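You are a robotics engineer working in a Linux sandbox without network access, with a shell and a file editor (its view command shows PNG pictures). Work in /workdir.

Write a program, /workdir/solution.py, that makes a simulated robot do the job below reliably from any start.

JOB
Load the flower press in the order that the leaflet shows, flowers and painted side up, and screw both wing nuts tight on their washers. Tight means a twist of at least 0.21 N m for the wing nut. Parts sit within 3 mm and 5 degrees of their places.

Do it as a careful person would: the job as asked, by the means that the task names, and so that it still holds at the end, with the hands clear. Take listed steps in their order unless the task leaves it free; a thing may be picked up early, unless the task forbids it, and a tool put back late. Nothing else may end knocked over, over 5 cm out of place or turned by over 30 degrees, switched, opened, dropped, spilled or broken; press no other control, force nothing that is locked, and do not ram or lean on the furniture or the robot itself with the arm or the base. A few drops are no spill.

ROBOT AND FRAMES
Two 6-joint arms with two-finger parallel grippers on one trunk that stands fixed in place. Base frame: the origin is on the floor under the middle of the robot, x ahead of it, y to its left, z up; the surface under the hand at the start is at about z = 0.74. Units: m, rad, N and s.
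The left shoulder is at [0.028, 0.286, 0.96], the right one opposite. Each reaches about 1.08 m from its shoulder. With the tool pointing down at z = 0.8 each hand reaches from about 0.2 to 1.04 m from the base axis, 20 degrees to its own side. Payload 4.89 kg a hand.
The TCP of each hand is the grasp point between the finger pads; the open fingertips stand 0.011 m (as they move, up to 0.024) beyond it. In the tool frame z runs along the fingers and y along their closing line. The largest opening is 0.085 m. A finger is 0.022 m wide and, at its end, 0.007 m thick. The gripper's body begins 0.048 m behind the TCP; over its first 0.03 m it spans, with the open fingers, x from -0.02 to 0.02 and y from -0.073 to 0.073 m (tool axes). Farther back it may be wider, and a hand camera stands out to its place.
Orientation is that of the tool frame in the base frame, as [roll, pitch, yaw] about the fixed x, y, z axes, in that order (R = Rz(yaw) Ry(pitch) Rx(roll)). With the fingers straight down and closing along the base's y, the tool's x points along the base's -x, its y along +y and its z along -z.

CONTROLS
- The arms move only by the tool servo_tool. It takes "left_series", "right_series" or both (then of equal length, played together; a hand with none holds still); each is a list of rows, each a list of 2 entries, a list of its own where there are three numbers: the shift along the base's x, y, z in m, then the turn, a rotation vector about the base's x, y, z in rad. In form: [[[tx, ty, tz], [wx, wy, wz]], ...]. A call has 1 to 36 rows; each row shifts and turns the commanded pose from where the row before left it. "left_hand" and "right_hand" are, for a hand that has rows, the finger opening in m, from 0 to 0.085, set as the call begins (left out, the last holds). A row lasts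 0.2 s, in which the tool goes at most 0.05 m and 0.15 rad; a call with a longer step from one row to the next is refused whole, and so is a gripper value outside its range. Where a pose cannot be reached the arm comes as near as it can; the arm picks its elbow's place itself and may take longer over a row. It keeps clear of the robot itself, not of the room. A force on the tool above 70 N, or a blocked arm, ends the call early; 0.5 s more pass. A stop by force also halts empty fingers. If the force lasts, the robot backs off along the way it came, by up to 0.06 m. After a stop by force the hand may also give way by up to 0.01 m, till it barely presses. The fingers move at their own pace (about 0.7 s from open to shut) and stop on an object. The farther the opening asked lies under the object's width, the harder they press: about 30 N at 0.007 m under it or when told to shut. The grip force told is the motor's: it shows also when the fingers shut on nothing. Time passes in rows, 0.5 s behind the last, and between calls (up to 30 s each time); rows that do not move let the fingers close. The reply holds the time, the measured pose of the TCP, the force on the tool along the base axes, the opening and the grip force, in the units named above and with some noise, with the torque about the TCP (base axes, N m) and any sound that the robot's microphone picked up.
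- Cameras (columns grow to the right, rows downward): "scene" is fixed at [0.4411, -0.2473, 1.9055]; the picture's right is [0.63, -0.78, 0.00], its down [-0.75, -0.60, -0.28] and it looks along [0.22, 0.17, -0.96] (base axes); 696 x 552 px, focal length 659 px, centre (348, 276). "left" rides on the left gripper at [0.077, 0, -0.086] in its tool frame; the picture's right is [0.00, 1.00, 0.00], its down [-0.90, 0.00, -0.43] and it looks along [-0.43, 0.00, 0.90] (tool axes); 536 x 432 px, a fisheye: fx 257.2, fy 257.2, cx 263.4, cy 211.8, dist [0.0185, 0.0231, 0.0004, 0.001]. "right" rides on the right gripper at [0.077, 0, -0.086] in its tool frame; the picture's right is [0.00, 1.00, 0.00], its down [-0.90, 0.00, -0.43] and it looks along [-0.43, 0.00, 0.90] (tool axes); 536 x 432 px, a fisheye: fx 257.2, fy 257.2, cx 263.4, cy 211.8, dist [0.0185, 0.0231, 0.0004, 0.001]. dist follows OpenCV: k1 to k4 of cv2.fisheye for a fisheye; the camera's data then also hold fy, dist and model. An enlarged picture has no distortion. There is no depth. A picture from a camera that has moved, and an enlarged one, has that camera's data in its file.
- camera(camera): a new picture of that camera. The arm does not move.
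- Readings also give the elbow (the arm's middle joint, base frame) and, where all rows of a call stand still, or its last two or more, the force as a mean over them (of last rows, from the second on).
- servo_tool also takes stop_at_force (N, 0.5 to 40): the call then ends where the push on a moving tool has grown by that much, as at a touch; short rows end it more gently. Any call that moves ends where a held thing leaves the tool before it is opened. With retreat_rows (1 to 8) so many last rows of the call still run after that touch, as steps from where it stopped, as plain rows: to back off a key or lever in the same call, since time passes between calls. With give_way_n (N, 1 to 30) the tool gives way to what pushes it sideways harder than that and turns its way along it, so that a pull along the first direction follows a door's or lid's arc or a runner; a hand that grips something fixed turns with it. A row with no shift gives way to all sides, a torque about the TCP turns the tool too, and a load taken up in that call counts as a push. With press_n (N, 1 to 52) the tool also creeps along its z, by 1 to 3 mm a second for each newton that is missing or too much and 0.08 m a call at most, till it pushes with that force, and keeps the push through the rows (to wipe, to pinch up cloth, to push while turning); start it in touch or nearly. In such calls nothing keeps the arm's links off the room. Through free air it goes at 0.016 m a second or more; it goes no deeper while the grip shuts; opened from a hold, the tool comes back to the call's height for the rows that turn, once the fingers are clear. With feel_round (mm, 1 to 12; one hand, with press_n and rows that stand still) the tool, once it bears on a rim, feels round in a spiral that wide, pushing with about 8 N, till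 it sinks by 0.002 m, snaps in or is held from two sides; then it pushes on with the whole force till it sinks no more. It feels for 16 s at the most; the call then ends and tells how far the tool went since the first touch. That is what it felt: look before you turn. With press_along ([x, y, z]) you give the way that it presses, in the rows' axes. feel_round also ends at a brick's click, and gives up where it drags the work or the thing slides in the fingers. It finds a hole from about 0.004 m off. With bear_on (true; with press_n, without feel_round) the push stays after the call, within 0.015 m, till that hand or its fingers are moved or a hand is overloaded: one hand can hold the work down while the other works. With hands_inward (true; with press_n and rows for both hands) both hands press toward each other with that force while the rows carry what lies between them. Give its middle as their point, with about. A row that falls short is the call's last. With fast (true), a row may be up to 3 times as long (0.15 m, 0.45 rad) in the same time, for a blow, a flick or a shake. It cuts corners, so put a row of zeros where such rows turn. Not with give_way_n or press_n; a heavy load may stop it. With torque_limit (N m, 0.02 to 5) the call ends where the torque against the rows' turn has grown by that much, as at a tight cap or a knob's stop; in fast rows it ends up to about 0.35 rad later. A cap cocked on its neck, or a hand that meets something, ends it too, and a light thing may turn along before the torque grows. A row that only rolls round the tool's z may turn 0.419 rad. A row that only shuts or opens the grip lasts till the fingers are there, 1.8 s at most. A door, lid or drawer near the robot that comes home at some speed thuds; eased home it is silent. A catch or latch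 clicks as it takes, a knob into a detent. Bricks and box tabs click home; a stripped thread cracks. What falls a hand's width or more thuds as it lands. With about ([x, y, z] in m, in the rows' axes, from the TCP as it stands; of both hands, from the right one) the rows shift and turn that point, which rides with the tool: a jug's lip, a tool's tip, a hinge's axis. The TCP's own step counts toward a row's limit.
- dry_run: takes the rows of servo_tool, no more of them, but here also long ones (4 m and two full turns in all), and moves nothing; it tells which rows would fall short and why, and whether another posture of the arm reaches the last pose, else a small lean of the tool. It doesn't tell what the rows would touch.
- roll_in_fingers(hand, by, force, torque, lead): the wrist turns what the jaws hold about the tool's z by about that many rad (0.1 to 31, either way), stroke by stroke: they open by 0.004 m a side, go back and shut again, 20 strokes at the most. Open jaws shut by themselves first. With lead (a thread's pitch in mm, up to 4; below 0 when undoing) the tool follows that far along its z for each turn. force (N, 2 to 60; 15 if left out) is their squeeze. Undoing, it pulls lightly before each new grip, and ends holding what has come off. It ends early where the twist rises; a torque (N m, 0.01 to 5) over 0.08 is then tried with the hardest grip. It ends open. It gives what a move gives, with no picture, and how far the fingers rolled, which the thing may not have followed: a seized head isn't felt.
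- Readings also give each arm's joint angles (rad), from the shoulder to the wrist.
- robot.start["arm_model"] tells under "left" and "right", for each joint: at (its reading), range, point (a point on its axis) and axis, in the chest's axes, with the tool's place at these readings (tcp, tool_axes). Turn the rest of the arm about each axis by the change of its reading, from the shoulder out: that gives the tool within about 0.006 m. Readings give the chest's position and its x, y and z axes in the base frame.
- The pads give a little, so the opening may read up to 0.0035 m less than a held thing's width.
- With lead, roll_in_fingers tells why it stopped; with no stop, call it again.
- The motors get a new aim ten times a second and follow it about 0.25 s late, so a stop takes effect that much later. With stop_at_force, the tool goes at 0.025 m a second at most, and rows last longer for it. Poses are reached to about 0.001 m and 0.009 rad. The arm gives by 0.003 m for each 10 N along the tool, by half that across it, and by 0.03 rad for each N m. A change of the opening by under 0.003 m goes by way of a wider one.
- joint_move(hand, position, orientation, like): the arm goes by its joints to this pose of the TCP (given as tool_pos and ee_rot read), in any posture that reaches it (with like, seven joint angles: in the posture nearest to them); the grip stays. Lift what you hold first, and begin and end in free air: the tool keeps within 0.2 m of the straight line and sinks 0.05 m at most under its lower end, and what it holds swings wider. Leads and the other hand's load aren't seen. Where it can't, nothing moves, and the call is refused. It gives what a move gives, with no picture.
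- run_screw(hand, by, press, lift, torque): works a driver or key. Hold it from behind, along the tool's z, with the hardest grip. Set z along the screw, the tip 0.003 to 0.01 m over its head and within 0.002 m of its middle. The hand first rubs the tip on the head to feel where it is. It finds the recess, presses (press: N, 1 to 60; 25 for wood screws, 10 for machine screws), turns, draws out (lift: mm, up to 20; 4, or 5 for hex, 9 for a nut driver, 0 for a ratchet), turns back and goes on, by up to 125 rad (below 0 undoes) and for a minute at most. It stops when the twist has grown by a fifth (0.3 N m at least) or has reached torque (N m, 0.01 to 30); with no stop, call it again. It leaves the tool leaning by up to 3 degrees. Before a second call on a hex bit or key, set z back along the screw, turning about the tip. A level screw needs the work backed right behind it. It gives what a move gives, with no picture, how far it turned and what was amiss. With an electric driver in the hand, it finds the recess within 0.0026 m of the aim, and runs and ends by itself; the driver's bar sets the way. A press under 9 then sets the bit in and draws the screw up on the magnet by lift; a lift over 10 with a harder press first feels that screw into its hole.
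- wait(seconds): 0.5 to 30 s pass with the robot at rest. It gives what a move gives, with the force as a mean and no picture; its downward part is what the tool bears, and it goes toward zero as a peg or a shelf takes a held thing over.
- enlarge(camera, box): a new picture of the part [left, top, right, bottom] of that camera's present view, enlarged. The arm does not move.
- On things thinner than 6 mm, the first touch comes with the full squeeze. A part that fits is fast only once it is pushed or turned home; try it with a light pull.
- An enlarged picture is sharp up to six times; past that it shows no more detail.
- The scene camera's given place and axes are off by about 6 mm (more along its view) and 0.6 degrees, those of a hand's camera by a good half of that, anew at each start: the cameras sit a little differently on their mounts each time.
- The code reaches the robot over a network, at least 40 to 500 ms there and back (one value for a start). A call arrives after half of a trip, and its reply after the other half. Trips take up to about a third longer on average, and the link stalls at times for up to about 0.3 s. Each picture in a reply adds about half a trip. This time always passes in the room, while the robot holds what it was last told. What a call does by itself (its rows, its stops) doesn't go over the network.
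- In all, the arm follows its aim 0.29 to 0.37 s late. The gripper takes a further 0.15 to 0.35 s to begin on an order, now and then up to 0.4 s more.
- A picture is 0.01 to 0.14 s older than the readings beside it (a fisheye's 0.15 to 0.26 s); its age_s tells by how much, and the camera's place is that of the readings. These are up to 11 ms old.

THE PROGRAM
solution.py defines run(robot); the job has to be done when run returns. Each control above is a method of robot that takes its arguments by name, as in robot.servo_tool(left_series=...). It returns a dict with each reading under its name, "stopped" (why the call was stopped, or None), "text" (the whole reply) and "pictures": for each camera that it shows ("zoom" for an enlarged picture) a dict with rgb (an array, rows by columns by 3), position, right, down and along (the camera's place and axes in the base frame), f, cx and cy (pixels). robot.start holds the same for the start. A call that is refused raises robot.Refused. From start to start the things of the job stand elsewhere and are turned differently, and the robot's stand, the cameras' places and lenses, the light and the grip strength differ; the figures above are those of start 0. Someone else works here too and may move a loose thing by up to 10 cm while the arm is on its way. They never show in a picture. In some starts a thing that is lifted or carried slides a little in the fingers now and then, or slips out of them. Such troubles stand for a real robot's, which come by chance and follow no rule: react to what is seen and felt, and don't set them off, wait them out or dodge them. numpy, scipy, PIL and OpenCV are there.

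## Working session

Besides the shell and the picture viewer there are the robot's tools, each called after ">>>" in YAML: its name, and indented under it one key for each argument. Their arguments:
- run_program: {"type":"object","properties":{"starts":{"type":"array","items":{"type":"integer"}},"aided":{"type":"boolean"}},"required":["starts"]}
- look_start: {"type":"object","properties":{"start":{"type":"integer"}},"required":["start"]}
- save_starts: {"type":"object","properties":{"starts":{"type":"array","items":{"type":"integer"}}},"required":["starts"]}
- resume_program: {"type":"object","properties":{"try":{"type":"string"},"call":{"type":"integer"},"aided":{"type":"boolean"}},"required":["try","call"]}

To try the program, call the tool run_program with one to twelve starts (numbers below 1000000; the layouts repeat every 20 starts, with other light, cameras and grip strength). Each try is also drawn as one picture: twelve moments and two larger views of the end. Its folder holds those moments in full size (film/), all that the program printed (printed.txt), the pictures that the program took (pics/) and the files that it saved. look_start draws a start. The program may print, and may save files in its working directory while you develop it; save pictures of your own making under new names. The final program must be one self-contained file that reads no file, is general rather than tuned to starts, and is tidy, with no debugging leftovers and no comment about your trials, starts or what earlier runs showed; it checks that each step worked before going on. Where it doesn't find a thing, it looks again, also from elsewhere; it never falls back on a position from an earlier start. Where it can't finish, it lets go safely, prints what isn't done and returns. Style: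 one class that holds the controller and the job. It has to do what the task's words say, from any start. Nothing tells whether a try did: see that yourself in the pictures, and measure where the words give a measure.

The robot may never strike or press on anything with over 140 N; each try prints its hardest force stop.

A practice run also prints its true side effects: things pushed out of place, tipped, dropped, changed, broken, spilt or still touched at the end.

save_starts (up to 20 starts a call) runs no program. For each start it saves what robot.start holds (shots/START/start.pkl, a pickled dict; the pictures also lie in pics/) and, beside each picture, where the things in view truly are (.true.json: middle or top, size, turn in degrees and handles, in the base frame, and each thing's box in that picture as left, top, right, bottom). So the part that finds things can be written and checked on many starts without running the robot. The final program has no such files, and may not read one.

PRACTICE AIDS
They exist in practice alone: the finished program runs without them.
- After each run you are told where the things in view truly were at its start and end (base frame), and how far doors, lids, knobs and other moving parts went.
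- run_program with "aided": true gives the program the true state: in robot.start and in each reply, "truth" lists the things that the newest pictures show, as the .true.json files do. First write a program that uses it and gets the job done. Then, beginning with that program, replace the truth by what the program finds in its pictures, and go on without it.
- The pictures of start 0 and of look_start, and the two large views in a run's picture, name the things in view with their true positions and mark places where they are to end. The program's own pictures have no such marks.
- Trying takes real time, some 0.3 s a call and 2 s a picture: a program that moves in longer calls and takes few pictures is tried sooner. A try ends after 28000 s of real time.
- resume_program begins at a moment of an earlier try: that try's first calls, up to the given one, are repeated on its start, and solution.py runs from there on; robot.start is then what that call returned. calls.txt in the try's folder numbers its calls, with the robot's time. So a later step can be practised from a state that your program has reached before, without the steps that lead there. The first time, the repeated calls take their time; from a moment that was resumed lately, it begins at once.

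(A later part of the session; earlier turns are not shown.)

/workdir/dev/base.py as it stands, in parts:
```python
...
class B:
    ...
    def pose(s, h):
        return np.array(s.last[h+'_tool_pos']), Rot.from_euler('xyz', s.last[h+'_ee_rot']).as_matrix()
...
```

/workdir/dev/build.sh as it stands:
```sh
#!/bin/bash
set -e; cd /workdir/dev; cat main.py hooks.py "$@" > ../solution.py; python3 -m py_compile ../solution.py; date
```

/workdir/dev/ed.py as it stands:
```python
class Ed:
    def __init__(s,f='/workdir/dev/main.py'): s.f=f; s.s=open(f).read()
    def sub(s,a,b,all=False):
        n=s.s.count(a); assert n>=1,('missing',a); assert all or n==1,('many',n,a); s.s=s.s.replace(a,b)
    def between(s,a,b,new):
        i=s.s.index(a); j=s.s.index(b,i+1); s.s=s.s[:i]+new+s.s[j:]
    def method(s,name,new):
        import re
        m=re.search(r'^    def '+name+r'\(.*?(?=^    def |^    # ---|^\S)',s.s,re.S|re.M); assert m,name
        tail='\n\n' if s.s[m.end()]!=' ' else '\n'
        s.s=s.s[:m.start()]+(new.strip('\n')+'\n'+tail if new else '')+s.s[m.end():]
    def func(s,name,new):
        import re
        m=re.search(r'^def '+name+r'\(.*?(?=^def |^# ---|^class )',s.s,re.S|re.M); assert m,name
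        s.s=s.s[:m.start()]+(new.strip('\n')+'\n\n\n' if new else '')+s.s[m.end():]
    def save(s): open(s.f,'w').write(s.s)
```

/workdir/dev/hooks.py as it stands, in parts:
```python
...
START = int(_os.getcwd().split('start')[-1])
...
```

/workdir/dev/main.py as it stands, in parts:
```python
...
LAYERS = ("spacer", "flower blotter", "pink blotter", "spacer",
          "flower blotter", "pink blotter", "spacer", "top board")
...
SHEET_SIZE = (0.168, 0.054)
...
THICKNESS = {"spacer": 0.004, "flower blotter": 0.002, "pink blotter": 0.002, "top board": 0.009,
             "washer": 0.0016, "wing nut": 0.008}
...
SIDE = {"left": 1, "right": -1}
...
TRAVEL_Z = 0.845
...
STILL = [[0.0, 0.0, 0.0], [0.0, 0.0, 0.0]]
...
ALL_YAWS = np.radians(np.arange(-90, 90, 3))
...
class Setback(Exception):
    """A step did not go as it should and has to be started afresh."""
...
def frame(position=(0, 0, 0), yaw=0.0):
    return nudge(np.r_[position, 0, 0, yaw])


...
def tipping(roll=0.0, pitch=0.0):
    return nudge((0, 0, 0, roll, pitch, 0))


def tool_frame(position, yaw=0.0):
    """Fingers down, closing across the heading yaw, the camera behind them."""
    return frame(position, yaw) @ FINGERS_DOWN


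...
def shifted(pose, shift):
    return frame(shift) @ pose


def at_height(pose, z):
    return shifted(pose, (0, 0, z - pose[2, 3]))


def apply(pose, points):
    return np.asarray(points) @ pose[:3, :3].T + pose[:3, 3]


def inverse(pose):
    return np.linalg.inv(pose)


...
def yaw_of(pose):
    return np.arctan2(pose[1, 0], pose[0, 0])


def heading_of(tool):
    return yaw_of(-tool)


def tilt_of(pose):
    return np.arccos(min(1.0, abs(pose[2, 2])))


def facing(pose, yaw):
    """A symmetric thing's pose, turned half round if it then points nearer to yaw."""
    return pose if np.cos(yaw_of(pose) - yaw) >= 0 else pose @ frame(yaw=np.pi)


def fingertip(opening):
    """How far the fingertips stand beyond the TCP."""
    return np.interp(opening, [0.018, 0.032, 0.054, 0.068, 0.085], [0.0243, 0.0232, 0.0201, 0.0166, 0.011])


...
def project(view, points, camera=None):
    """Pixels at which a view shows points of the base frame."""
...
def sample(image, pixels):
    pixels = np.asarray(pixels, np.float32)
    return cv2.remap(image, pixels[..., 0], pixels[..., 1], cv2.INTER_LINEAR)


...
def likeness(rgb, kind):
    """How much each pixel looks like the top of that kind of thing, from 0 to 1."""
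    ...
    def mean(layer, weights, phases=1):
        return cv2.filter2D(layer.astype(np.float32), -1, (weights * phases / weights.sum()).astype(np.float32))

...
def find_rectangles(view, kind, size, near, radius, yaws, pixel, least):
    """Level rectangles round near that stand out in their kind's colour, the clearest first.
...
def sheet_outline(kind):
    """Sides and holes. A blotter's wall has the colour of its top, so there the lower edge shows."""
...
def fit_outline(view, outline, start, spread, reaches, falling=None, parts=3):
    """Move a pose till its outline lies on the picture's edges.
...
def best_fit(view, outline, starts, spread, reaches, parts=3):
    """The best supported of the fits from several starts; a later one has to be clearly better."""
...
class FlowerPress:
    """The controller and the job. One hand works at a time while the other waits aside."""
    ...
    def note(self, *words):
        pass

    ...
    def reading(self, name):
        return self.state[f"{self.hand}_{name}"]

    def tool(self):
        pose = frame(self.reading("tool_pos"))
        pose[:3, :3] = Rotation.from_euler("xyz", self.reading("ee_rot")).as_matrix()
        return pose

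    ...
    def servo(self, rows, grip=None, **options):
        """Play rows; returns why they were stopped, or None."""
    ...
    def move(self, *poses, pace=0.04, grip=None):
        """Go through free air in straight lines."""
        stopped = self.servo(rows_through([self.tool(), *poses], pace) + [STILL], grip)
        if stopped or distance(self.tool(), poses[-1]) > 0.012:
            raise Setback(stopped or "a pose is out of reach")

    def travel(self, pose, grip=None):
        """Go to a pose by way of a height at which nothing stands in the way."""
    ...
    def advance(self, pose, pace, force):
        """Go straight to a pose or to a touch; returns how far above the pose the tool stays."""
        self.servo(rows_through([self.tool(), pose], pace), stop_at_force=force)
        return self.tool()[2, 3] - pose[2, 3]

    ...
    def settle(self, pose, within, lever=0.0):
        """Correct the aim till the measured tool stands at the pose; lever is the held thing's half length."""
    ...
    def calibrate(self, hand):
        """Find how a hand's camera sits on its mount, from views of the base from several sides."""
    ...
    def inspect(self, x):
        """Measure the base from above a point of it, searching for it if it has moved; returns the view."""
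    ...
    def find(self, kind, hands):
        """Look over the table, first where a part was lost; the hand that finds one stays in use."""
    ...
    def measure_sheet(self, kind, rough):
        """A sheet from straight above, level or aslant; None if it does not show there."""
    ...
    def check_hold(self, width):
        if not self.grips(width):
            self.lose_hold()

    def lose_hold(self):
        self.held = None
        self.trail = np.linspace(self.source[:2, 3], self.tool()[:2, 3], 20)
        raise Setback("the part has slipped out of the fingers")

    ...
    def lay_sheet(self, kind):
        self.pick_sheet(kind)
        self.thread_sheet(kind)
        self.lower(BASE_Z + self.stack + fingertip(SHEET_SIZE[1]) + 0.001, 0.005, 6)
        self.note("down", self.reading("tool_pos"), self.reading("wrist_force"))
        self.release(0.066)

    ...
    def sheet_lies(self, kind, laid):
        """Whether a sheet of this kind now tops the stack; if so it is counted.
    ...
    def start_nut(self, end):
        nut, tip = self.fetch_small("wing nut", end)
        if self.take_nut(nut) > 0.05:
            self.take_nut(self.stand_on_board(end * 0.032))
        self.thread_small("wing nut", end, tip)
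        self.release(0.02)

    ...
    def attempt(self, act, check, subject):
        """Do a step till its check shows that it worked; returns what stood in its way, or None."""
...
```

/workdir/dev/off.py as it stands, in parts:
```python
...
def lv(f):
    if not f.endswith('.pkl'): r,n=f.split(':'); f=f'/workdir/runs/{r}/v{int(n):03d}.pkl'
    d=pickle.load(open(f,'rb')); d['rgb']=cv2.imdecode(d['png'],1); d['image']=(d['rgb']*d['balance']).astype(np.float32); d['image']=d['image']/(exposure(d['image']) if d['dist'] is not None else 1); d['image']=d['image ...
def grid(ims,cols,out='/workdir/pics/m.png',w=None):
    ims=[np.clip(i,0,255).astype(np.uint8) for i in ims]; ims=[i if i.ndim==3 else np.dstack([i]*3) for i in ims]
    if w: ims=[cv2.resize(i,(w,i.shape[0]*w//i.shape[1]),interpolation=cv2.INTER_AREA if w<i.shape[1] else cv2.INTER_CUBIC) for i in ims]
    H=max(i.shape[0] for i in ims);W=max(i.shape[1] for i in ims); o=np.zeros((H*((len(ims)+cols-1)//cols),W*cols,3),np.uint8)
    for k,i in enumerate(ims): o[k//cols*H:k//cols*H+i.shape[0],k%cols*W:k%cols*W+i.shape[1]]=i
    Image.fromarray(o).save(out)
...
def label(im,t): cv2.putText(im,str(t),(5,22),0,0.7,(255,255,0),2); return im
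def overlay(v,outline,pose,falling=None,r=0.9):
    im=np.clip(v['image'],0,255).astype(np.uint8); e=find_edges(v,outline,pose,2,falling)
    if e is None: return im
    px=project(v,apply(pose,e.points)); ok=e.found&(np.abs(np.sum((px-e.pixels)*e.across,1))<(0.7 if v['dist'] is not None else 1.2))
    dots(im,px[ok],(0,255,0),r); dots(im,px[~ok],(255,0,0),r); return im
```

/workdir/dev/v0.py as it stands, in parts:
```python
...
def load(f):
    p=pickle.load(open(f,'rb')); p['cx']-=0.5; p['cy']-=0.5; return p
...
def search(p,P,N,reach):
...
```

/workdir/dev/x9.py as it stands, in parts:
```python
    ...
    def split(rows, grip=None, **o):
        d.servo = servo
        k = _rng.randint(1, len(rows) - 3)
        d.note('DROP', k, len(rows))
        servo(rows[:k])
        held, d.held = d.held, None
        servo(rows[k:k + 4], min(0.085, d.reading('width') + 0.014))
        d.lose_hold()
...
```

```bash
cd /workdir/dev; awk '/^\[(19[5-9]|2[0-9][0-9]) /' ../runs/016_start22/log.txt | grep -v "settled\|base\|placed" | cut -c1-200 | grep "grip\|left the\|sheet\|take" | head -30; echo; awk '/^\[(6[0-9]|7[0-9]|8[0-9]|9[0-9]) /' ../runs/016_start21/log.txt | grep -v "settled\|stopped\|base" | cut -c1-170 | head -24; grep -h "grip\|held\|sheet\|take" ../runs/01[2345]_start*/log.txt | cut -c1-150 | head -40
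```

```text
[198 304s v39] take short 0.0226 along 0 lean 0.0
[202 311s v39] take short 0.0105 along -0.079 lean 0.0
[203 313s v39] grip 0.0471 7.7 [-1.9, 6.0, 14.3] [-78.14   0.     9.56]
[204 314s v39] stopped: stopped in row 4 (left hand): the held thing left the tool; the commanded pose is now the  [0.5724, 0.2889, 0.7758]
[212 328s v42] sheet [0.6502 0.2843 0.7589] 0.007 tilt 0.257 support 1.0
[215 332s v42] take short 0.0219 along 0 lean 0.17
[219 338s v42] take short 0.0212 along 0 lean 0.0
[222 344s v42] take short 0.0096 along -0.079 lean 0.0
[223 346s v42] grip 0.0482 11.1 [-1.5, 2.9, 13.1] [-78.65   0.     8.01]
[224 348s v42] stopped: stopped in row 5 (left hand): the held thing left the tool; the commanded pose is now the  [0.5711, 0.283, 0.7775]
[232 361s v45] sheet [0.647  0.2793 0.7576] -0.06 tilt 0.262 support 0.99
[234 365s v45] take short 0.0228 along 0 lean 0.17
[238 371s v45] take short 0.0226 along 0 lean 0.0
[243 379s v45] take short 0.0097 along -0.079 lean 0.0
[244 381s v45] grip 0.0481 11.4 [0.3, 1.8, 11.2] [-78.07   0.     8.87]
[245 382s v45] stopped: stopped in row 5 (left hand): the held thing left the tool; the commanded pose is now the  [0.5689, 0.2855, 0.7765]
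[253 396s v48] sheet [0.6475 0.2804 0.7584] -0.016 tilt 0.26 support 1.0
[256 400s v48] take short 0.0226 along 0 lean 0.17
[261 407s v48] take short 0.0215 along 0 lean 0.0
[266 415s v48] take short 0.0095 along -0.079 lean 0.0
[267 418s v48] grip 0.0484 11.2 [-2.8, 5.4, 12.6] [-78.48   0.     8.3 ]
[268 419s v48] stopped: stopped in row 5 (left hand): the held thing left the tool; the commanded pose is now the  [0.5689, 0.2827, 0.7794]
[276 433s v51] sheet [0.6475 0.2784 0.7583] -0.012 tilt 0.259 support 0.98
[278 436s v51] take short 0.0225 along 0 lean 0.17
[283 443s v51] take short 0.0216 along 0 lean 0.0
[287 450s v51] take short 0.0094 along -0.079 lean 0.0
[288 452s v51] grip 0.0485 8.3 [-1.0, 5.4, 12.9] [-77.78   0.     8.41]
[289 454s v51] stopped: stopped in row 4 (left hand): the held thing left the tool; the commanded pose is now the  [0.5688, 0.2804, 0.7739]

[61 99s v21] take short 0.0189 along -0.079 lean 0.0
[65 106s v21] take short 0.024 along 0.079 lean 0.0
[70 114s v21] pushed -1 -0.0011 [ 0.023   0.0001 -0.0003] [0.3, -0.4, -0.6]
[74 118s v22] spacer [([0.586, 0.261], 0.37, 0.7)]
[76 120s v23] spacer [([0.586, 0.261], 0.37, 0.7)]
[76 120s v23] sheet [0.5871 0.2562 0.7623] 0.342 tilt 0.451 support 0.86
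[78 124s v23] take short 0.0158 along 0 lean 0.45
[82 131s v23] take short 0.0246 along 0 lean 0.0
[86 140s v23] take short 0.0105 along -0.079 lean 0.0
[87 141s v23] grip 0.0497 18.2 [0.1, -0.6, 6.8] [-79.46   0.     4.5 ]
[89 145s v24] held [-76.73   0.79   4.77] [-467.   14.   -6.] support 0.73
[93 151s v25] held [-74.12  -0.7    3.07] [-547.   11.  -10.] support 0.64
[93 151s v25] in: short 0.0008
[94 154s v25] down [0.5484, -0.0675, 0.7887] [0.9, 1.2, 0.0]
[98 160s v26] placed [ -0.3   0.9  -0.4 -15.7  -7.1  -0.3] support 0.68 colour 0.99
[98 160s v26] STEP layer 2 (flower blotter)
[5 259s v2] sheet [ 0.7821 -0.2675  0.7754] 0.246 tilt 0.074 support 0.66
[9 264s v4] sheet [ 0.782  -0.269   0.7655] 0.259 tilt 0.308 support 0.88
[15 272s v5] sheet [ 0.7725 -0.2695  0.7735] 0.228 tilt 0.018 support 0.63
    d.note('moved', np.round(step_between(np.eye(4), inverse(sheet) @ new), 4), truth(d, kind, sheet[:3, 3]), truth(d, 'tray', sheet[:3, 3]))
[5 146s v2] sheet [0.6823 0.1365 0.755 ] -0.218 tilt 0.431 support 0.95
[11 156s v3] sheet [0.6814 0.1367 0.7549] -0.223 tilt 0.436 support 0.96
[17 166s v4] sheet [0.6814 0.1365 0.7546] -0.224 tilt 0.436 support 0.92
[23 176s v5] sheet [0.6811 0.1365 0.7548] -0.225 tilt 0.437 support 0.94
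[28 184s v5] take short 0.0287
[33 192s v5] take short 0.0282
[38 200s v5] take short 0.0282
```

```bash
cd /workdir/runs; python3 - <<'EOF'
import re,glob,numpy as np
for d in sorted(glob.glob('020*')+glob.glob('016*')+glob.glob('011*')):
    out=[];g=None
    for l in open(d+'/log.txt'):
        if 'STEP' in l: st=l.split('STEP')[1].strip()
        m=re.search(r'\] grip .*\[([^\]]*)\]$',l.strip())
        if m:
            try: g=np.array(m.group(1).split(),float); n=0
            except: g=None
        m=re.search(r'\] held \[([^\]]*)\] \[([^\]]*)\] support (.*)',l)
        if m and g is not None:
            h=np.array(m.group(1).split(),float); r=np.array(m.group(2).split(),float)
            if np.abs(h-g).max()>2.2 or abs(r[1])>40: out.append(f"{st[:9]}:{n}:{np.round(h-g,0).astype(int).tolist()}p{int(r[1])}")
            g=h; n+=1
        if 'slipped' in l: out.append(st[:9]+':OUT')
    if out: print(d,' '.join(out)[:260])
EOF
```

```text
011_start11 layer 1 (:0:[0, 0, 4]p-8 layer 5 (:0:[-1, 0, 4]p0 layer 6 (:0:[0, -1, 6]p-14
011_start12 layer 8 (:OUT
011_start13 layer 1 (:0:[-1, 0, 4]p-3 layer 3 (:0:[0, 0, 4]p1 layer 5 (:0:[0, 0, 5]p5 setting o:4:[1, 0, 2]p17
011_start14 setting o:0:[-2, 0, 4]p2 setting o:1:[-2, 0, 3]p2 setting o:1:[2, 0, 3]p-12 setting o:2:[-2, 0, -3]p-13 setting o:3:[1, 0, 3]p-51 setting o:4:[-1, 0, -3]p-14
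011_start18 setting o:0:[-1, 0, 3]p-35 setting o:0:[1, 0, 2]p10
011_start3 setting o:1:[2, 0, 0]p-53 setting o:2:[0, 0, 1]p-53
011_start4 layer 2 (:0:[0, 0, 6]p8 layer 3 (:OUT
011_start5 setting o:1:[0, 0, 1]p-50
011_start7 setting o:1:[-1, 0, 1]p-43 setting o:2:[0, 0, 0]p-42 setting o:4:[3, 0, 0]p-19
011_start9 setting o:OUT setting o:1:[0, 0, 0]p-42
016_start21 layer 1 (:OUT layer 1 (:0:[3, 1, 0]p14 layer 1 (:1:[3, -1, -2]p11 layer 2 (:OUT washer 1:OUT
016_start22 layer 3 (:OUT layer 3 (:OUT layer 3 (:OUT layer 3 (:OUT layer 3 (:OUT layer 3 (:OUT layer 3 (:OUT
016_start25 layer 1 (:OUT layer 2 (:0:[0, -1, 7]p1 layer 3 (:OUT
016_start26 layer 3 (:0:[0, 1, 3]p3 washer 1:OUT
016_start27 layer 8 (:OUT washer 1:OUT
016_start29 layer 7 (:0:[-3, 0, 1]p0
016_start30 layer 8 (:0:[0, 0, 3]p-11 setting o:0:[0, 0, 0]p223
016_start35 setting o:0:[0, 0, 0]p220
016_start36 layer 3 (:0:[1, 0, 5]p-5 layer 5 (:0:[1, 0, 6]p-2 layer 8 (:0:[0, 1, 3]p-3 setting o:0:[0, 0, 0]p173
020_start42 layer 2 (:0:[0, 0, 5]p-5 layer 5 (:0:[0, -1, 5]p-7 washer 2:1:[0, 0, 3]p2
020_start45 layer 2 (:0:[-1, 0, 4]p9
020_start46 layer 2 (:0:[1, 0, 5]p-12 layer 4 (:0:[0, 0, 3]p-1
020_start50 layer 5 (:0:[0, 1, 6]p6 layer 6 (:0:[0, 1, 5]p14 washer 1:0:[0, 0, 3]p-1 setting o:OUT setting o:OUT setting o:OUT setting o:OUT setting o:OUT setting o:OUT setting o:OUT
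020_start56 layer 3 (:0:[0, 0, 5]p-8 layer 5 (:0:[0, 0, 5]p-2 setting o:0:[0, 0, 5]p0
```

```bash
cd /workdir/dev; cp main.py main_v7.py
cat > e10.py <<'EOF'
from ed import Ed
e=Ed()
e.sub("        self.fumbles = 0\n        self.right_edge","        self.spoilt = []\n        self.right_edge")
e.sub('''    def grip(self, opening):''','''    def reach_down(self, pose, clear, opening):
        """Feel down the tool's axis to a pose, taking aim so far before it; returns how far above it the tool stays."""
        above = pose @ frame((0, 0, -clear))
        self.travel(at_height(above, max(TRAVEL_Z, above[2, 3])), opening)
        if self.advance(above, 0.005, 4) < 0.003:
            self.settle(above, 0.0008, 0.04)
            self.advance(pose, 0.003, 3)
        return self.tool()[2, 3] - pose[2, 3]

    def grip(self, opening):''')
e.method('take','''
    def take(self, thing, width, opening, depth, least, along=0.0, lean=np.eye(4)):
        """Grip a thing across its width; returns False if the fingers cannot get down beside it.

        The fingertips go depth below its top face, or at least least where they meet something.
        """
        upright = frame(apply(thing, (along, 0, 0))) @ lean @ frame(yaw=yaw_of(thing))
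        low, high = np.sort(apply(inverse(upright) @ thing, [(along, -width / 2, 0), (along, width / 2, 0)])[:, 2])
        grasp = upright @ tool_frame((0, 0, low + fingertip(opening) - depth))
        short = self.reach_down(grasp, high - low + max(depth, 0.008) + 0.004, opening)
        self.note("take short", round(short, 4), "along", along, "lean", round(tilt_of(lean), 2))
        if depth - short < least:
            return False
        if self.state["stopped"]:
            self.servo([STILL] * 4, max(width - 0.008, 0), press_n=1.5)
        self.grip(max(width - 0.008, 0))
        self.source = self.tool()
        self.held = inverse(self.source) @ thing
        self.held[1, 3] = 0
        self.note("grip", self.reading("width"), self.reading("grasp_force"), self.reading("wrist_force"), np.round(self.held[:3, 3] * 1000, 2))
        self.check_hold(width)
        return True
''')
e.sub('''        self.held = None
        self.trail = np.linspace''','''        self.held = None
        self.spoilt.append(self.source)
        self.trail = np.linspace''')
e.method('pick_sheet','''
    def pick_sheet(self, kind):
        """Grip a sheet by its middle or, if that is hemmed in, nearer to an end, which may have to be pushed clear."""
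        sheet = self.find(kind, sorted(SIDE, key=lambda hand: hand != self.hand))
        for way in (-1, -1, 1, 1, 1):
            if any(self.take_sheet(kind, sheet, along) for along in (0, -0.04, 0.04, -0.07, 0.07)):
                self.right_edge = min(self.right_edge, sheet[1, 3])
                return
            self.push_along(sheet, way)
            sheet = self.measure_sheet(kind, sheet)
            if sheet is None:
                break
        raise Setback(f"the fingers cannot get round the {kind}")

    def take_sheet(self, kind, sheet, along):
        """Grip a sheet at a place along it where no grip has failed yet.

        The hand leans with the sheet, as far as the wall allows and a fingertip still gets beside the low edge.
        """
        if any(np.linalg.norm(apply(sheet, (along, 0, 0))[:2] - tool[:2, 3]) < 0.012 for tool in self.spoilt):
            return False
        pitch, roll = np.arcsin(sheet[2, :2])
        low_edge = THICKNESS[kind] + abs(pitch) * SHEET_SIZE[0] / 2 + pitch * along
        most = min(0.6, (low_edge - 0.0012) / 0.0075)
        roll = np.clip(roll, -most, np.clip((sheet[1, 3] - self.right_edge + 0.02) / 0.3, 0, most))
        lean = frame(yaw=yaw_of(sheet)) @ tipping(roll, -pitch) @ frame(yaw=-yaw_of(sheet))
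        return self.take(sheet, SHEET_SIZE[1], 0.06, THICKNESS[kind] + 0.0075, -0.0007, along, lean)
''')
e.method('push_along','''
    def push_along(self, sheet, way):
        """Push a sheet a little way along its length, by the high corner of the other end."""
        corner = apply(sheet, (-way * (SHEET_SIZE[0] / 2 + 0.0135), np.sign(sheet[2, 1]) * 0.017, 0))
        start = tool_frame(corner + (0, 0, fingertip(0) - 0.0025), yaw_of(sheet))
        short = self.reach_down(start, 0.01, 0.0)
        self.advance(shifted(self.tool(), way * 0.028 * sheet[:3, 0]), 0.004, 4)
        self.note("pushed", way, round(short, 4), np.round((inverse(start) @ self.tool())[:3, 3], 4), self.reading("wrist_force"))
        self.move(shifted(self.tool(), -way * 0.002 * sheet[:3, 0] + (0, 0, 0.01)))
''')
e.sub('''        sheet, support = best_fit(view, sheet_outline(kind), tipped(view, rough),
                                  [0.004, 0.004, 0.008, 0.06, 0.05, 0.04], (7, 5, 3, 2), 5)
        self.note("sheet", np.round(sheet[:3, 3], 4), round(yaw_of(sheet), 3), "tilt", round(tilt_of(sheet), 3), "support", round(support, 2))
        if support < 0.72:
            return None
''','''        starts = [pose for y in (0, -0.011, 0.011) for pose in tipped(view, rough @ frame((0, y, 0)))]
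        sheet, support = best_fit(view, sheet_outline(kind), starts,
                                  [0.004, 0.004, 0.008, 0.06, 0.05, 0.04], (7, 5, 3, 2), 5)
        self.note("sheet", np.round(sheet[:3, 3], 4), round(yaw_of(sheet), 3), "tilt", np.round(sheet[2, :2], 3), "support", round(support, 2), "colour", round(face_colour(view, kind, sheet), 2))
        if support < 0.68 or face_colour(view, kind, sheet) < 0.3:
            return None
''')
e.sub('''def tipped(view, pose):''','''def face_colour(view, kind, sheet):
    """How much a sheet's face, along both its sides, has the colour of its kind."""
    face = apply(sheet, [(x, y, 0) for x in np.linspace(-0.06, 0.06, 25) for y in (-0.022, -0.017, 0.017, 0.022)])
    return likeness(sample(view["image"], project(view, face)[None]), kind).mean()


def tipped(view, pose):''')
e.sub('''        face = apply(place, [(x, y, 0) for x in np.linspace(-0.06, 0.06, 25) for y in (-0.022, -0.017, 0.017, 0.022)])
        colour = likeness(sample(view["image"], project(view, face)[None]), kind).mean()
''','''        colour = face_colour(view, kind, place)
''')
e.sub('''        view = self.inspect(-0.06)
        place''','''        try:
            view = self.inspect(-0.06)
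        except Setback:
            if laid:
                raise
            return False
        place''')
e.sub('''        trouble, acted = None, False
        for _ in range(7):''','''        trouble, acted, self.spoilt = None, False, []
        for _ in range(10):''')
e.sub('''            raise Setback("the wing nut does not stand on its bolt")
        slot''','''            self.start_nut(end)
            raise Setback("the wing nut had come off its bolt")
        slot''')
e.save()
EOF
python3 e10.py
cat > t30.py <<'EOF'
from off import *
from multiprocessing import Pool
import time
cv2.setNumThreads(1)
rows=pickle.load(open('index.pkl','rb'))
W={'spacer':'corrugated','pink blotter':'pink','flower blotter':'flower blotter','top board':'top board'}
def one(f):
    v=lv(f); j=FlowerPress.__new__(FlowerPress); j.out=[]; j.note=lambda *w:j.out.append(w); j.look_from=lambda p:v
    near=v['tool'][:3,3]*[1,1,0]+(0,0,0.765)
    best=[(next(iter(find_rectangles(v,k,SHEET_SIZE,near,0.03,ALL_YAWS,0.002,0.3)),(None,0))[1],k) for k in W]; kind=max(best)[1]
    t0=time.time(); r=j.measure_sheet(kind,frame(near,heading_of(v['tool'])))
    if j.out[-1][0]!='sheet': return None
    o=j.out[-1]; T=[t for t in v['truth'] if W[kind] in t['name']]
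    d=min([np.linalg.norm(np.array(t['centre'][:2])-o[1][:2]) for t in T]+[9])
    return kind,d<0.003,o[6],float(o[8]),round(d,4),f[-22:],round(time.time()-t0,1)
if __name__=='__main__':
    F=[r[0] for r in rows if 'measure_sheet' in r[1] and ('/016' in r[0] or '/020_start4' in r[0])]
    R=[r for r in Pool(2).map(one,F) if r]
    for kind in W:
        for ok in (True,False):
            r=[x for x in R if x[:2]==(kind,ok)]
            if r: print(kind,ok,len(r),'support',np.percentile([x[2] for x in r],[0,5,50,100]),'colour',np.percentile([x[3] for x in r],[0,5,50,100]).round(2),'t',max(x[-1] for x in r))
            if not ok: print([x[2:6] for x in sorted(r,key=lambda x:-x[2])[:8]])
EOF
time python3 t30.py
```

```text
spacer True 79 support [0.58 0.63 0.94 0.99] colour [0.43 0.44 0.96 0.99] t 6.7
spacer False 21 support [0.5  0.5  0.55 0.64] colour [0.63 0.63 0.66 0.92] t 6.8
[(0.64, 0.6600000262260437, 0.172, 's/016_start25/v121.pkl'), (0.63, 0.6499999761581421, 0.1731, 's/016_start25/v051.pkl'), (0.62, 0.6499999761581421, 0.1823, 's/016_start25/v078.pkl'), (0.61, 0.6299999952316284, 0.1752, 's/016_start25/v059.pkl'), (0.6, 0.6399999856948853, 0.1756, 's/016_start25/v067.pkl'), (0.6, 0.6600000262260437, 0.1728, 's/016_start25/v114.pkl'), (0.57, 0.6600000262260437, 0.1727, 's/016_start25/v075.pkl'), (0.56, 0.6499999761581421, 0.1783, 's/016_start25/v086.pkl')]
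pink blotter True 57 support [0.76  0.768 0.94  1.   ] colour [1. 1. 1. 1.] t 6.8
[]
flower blotter True 36 support [0.94 0.95 0.96 1.  ] colour [0.57 0.61 0.74 0.83] t 0.1
[]
top board True 17 support [0.86  0.892 0.98  1.   ] colour [0.82 0.82 0.85 0.93] t 0.1
[]
real	3m33.898s
user	6m57.653s
sys	0m0.878s
```

```bash
cd /workdir/dev; cat > t31.py <<'EOF'
from off import *
ims=[]
for f in ('016_start25:21','016_start25:53'):
    v=lv(f); near=v['tool'][:3,3]*[1,1,0]+(0,0,0.7655)
    rough=facing(next(iter(find_rectangles(v,'spacer',SHEET_SIZE,near,0.03,ALL_YAWS,0.002,0.3)))[0],0)
    T=frame((0.6199,0.202,0.7615),np.radians(-3))@tipping(-0.39)
    q,s=fit_outline(v,sheet_outline('spacer'),T,[0.004,0.004,0.008,0.06,0.05,0.04],(5,3,2),parts=5); print('true',s,q[:3,3],q[2,:2],yaw_of(q),'rough',rough[:3,3],yaw_of(rough))
    starts=[pose for y in (0, -0.011, 0.011) for pose in tipped(v, rough @ frame((0, y, 0)))]
    show=[(s,q)]
    for reaches in ((7,5,3,2),(4,3,2)):
        R=sorted([fit_outline(v,sheet_outline('spacer'),p,[0.004,0.004,0.008,0.06,0.05,0.04],reaches,parts=5)[::-1] for p in starts],key=lambda r:-r[0])
        print(reaches,[(round(s,2),q[:3,3].round(3).tolist(),q[2,:2].round(2).tolist()) for s,q in R[:4]]); show.append(R[0])
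    for s,q in show:
        im=overlay(v,sheet_outline('spacer'),q,r=0.5)[50:330,190:350]; ims.append(label(cv2.resize(im,None,fx=2.4,fy=2.4,interpolation=cv2.INTER_CUBIC),round(s,2)))
grid(ims,3)
EOF
python3 t31.py
```

```text
true 0.7696476964769646 [0.6199 0.202  0.7614] [-0.0033 -0.3867] -0.06186849187676809 rough [0.6198 0.1884 0.7655] -0.05235987755982989
(7, 5, 3, 2) [(0.78, [0.62, 0.202, 0.762], [-0.01, -0.39]), (0.6, [0.619, 0.203, 0.764], [0.12, 0.04]), (0.59, [0.619, 0.203, 0.764], [0.12, 0.01]), (0.59, [0.619, 0.203, 0.764], [0.12, 0.01])]
(4, 3, 2) [(0.6, [0.62, 0.199, 0.77], [-0.01, -0.66]), (0.58, [0.62, 0.202, 0.767], [0.08, -0.03]), (0.57, [0.619, 0.19, 0.772], [0.09, -0.01]), (0.55, [0.617, 0.199, 0.775], [-0.01, -0.68])]
true 0.6215277777777778 [0.6201 0.2018 0.7647] [ 0.0059 -0.4285] -0.0609670933455064 rough [0.6186 0.1899 0.7655] -0.05235987755982989
(7, 5, 3, 2) [(0.64, [0.62, 0.203, 0.764], [0.11, 0.01]), (0.63, [0.62, 0.202, 0.764], [0.02, -0.39]), (0.63, [0.62, 0.203, 0.764], [0.11, 0.05]), (0.63, [0.62, 0.202, 0.764], [0.02, -0.4])]
(4, 3, 2) [(0.72, [0.62, 0.202, 0.762], [-0.01, -0.4]), (0.64, [0.62, 0.202, 0.764], [0.02, -0.39]), (0.62, [0.62, 0.203, 0.764], [0.11, 0.01]), (0.62, [0.62, 0.199, 0.765], [-0.0, -0.63])]
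```

View /workdir/pics/m.png

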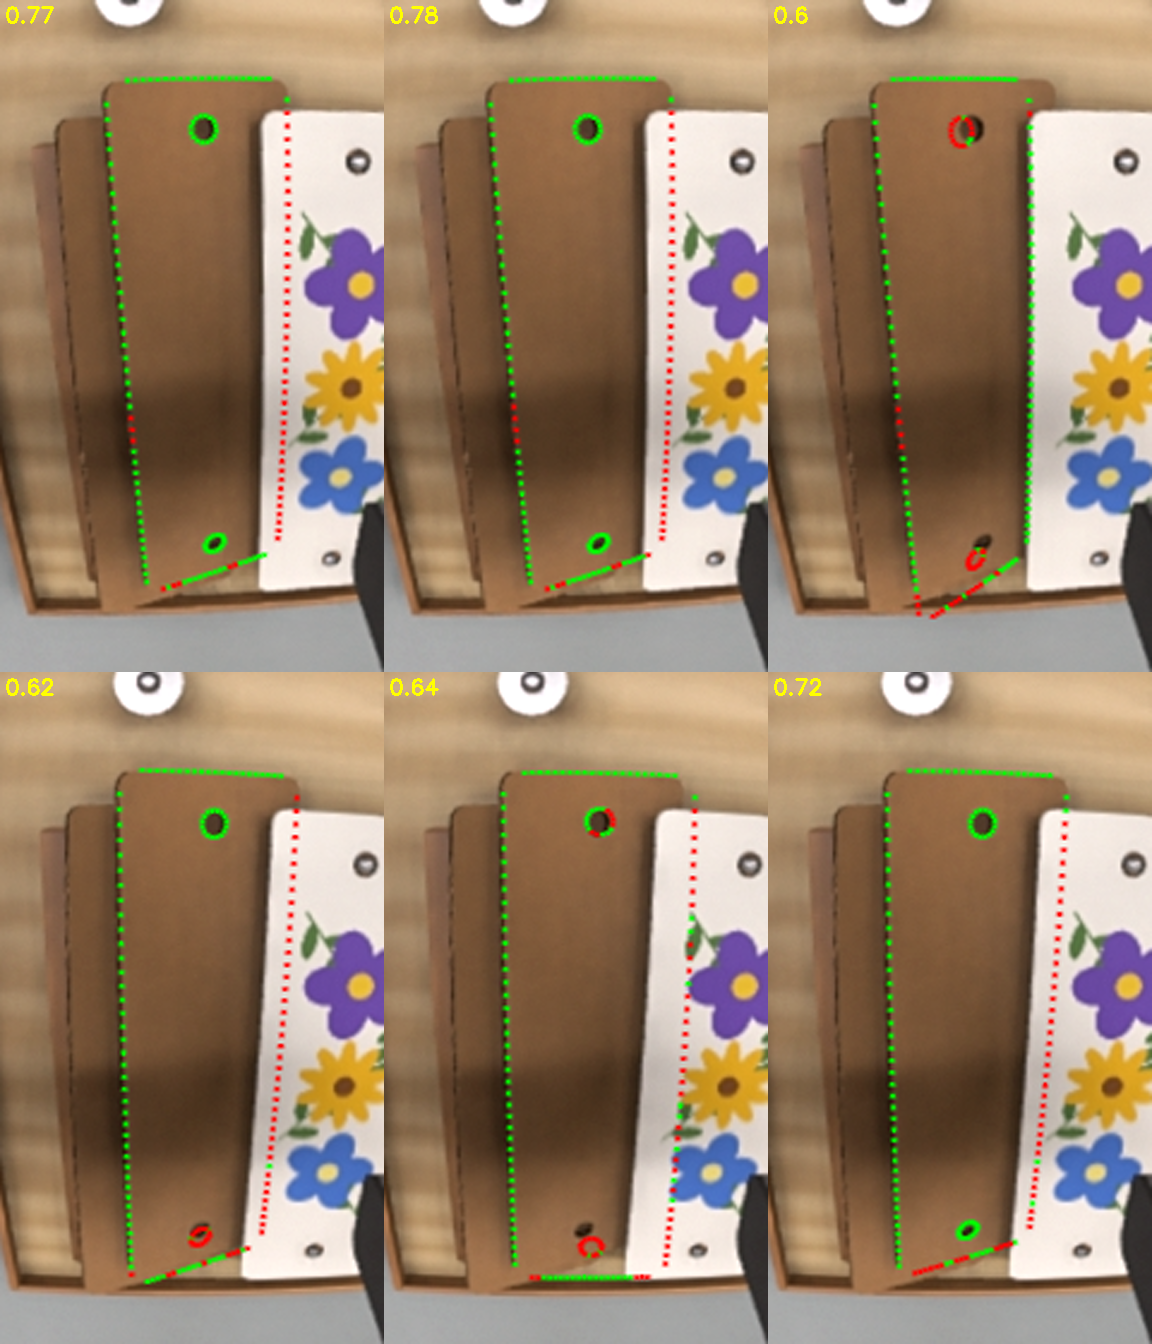

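```bash
cd /workdir/dev; cat > e11.py <<'EOF'
from ed import Ed
e=Ed()
e.between('''        starts = [pose for y in (0, -0.011''','''        self.note("sheet"''','''        sheet, support = fit_sheet(view, kind, rough)
''')
e.sub('''def slid(pose''','''def fit_sheet(view, kind, rough):
    """A sheet's pose and support, from a level guess. One that lies aslant or partly hidden takes a wider search."""
    outline, spread = sheet_outline(kind), [0.004, 0.004, 0.008, 0.06, 0.05, 0.04]
    starts = [pose for y in (0, -0.011, 0.011) for pose in tipped(view, rough @ frame((0, y, 0)))]
    sheet, support = best_fit(view, outline, starts, spread, (7, 5, 3, 2), 5)
    if support < 0.82:
        starts = [sheet] + tipped(view, frame(sheet[:3, 3], yaw_of(sheet)))
        return best_fit(view, outline, starts, spread, (4, 3, 2), 5)
    return sheet, support


def slid(pose''')
e.save()
EOF
python3 e11.py
cat > x10.py <<'EOF'
# practice: let sheets go on purpose at a random point of the carry, to try the recovery code
import random as _rd
_rng = _rd.Random(START)
SHARE = 0.6
def drop_on_way(d, carry, place):
    servo = d.servo
    def split(rows, grip=None, **o):
        d.servo = servo
        k = _rng.randint(2, len(rows) - 2)
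        servo(rows[:k])
        d.note('DROP', k, len(rows), d.reading('tool_pos'))
        held, d.held = d.held, None
        servo(rows[k:k + 4], min(0.085, d.reading('width') + 0.012))
        d.lose_hold()
    d.servo = split
    carry(place)
def script(d):
    d.calibrate('right'); d.calibrate('left')
    carry = d.carry
    for n, kind in enumerate(LAYERS, 1):
        d.note('STEP', 'layer', n, kind)
        todo = [1] if _rng.random() < SHARE else []
        dropped = bool(todo); t0 = d.robot.t; calls = [0]
        d.carry = lambda place: drop_on_way(d, carry, place) if todo and todo.pop() else carry(place)
        def act(kind):
            calls[0] += 1
            if calls[0] > 5 or d.robot.t - t0 > 420: raise Setback('harness: enough')
            d.lay_sheet(kind)
        def check(kind, laid):
            return d.sheet_lies(kind, laid) if calls[0] <= 5 and (laid or d.robot.t - t0 < 420) else False
        trouble = d.attempt(act, check, kind)
        d.note('RESULT', n, kind, 'dropped' if dropped else 'plain', 'OK' if trouble is None else 'FAIL', calls[0], round(d.robot.t - t0))
        if trouble is not None: break
EOF
./build.sh x10.py
```

```text
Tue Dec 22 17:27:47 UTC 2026
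```

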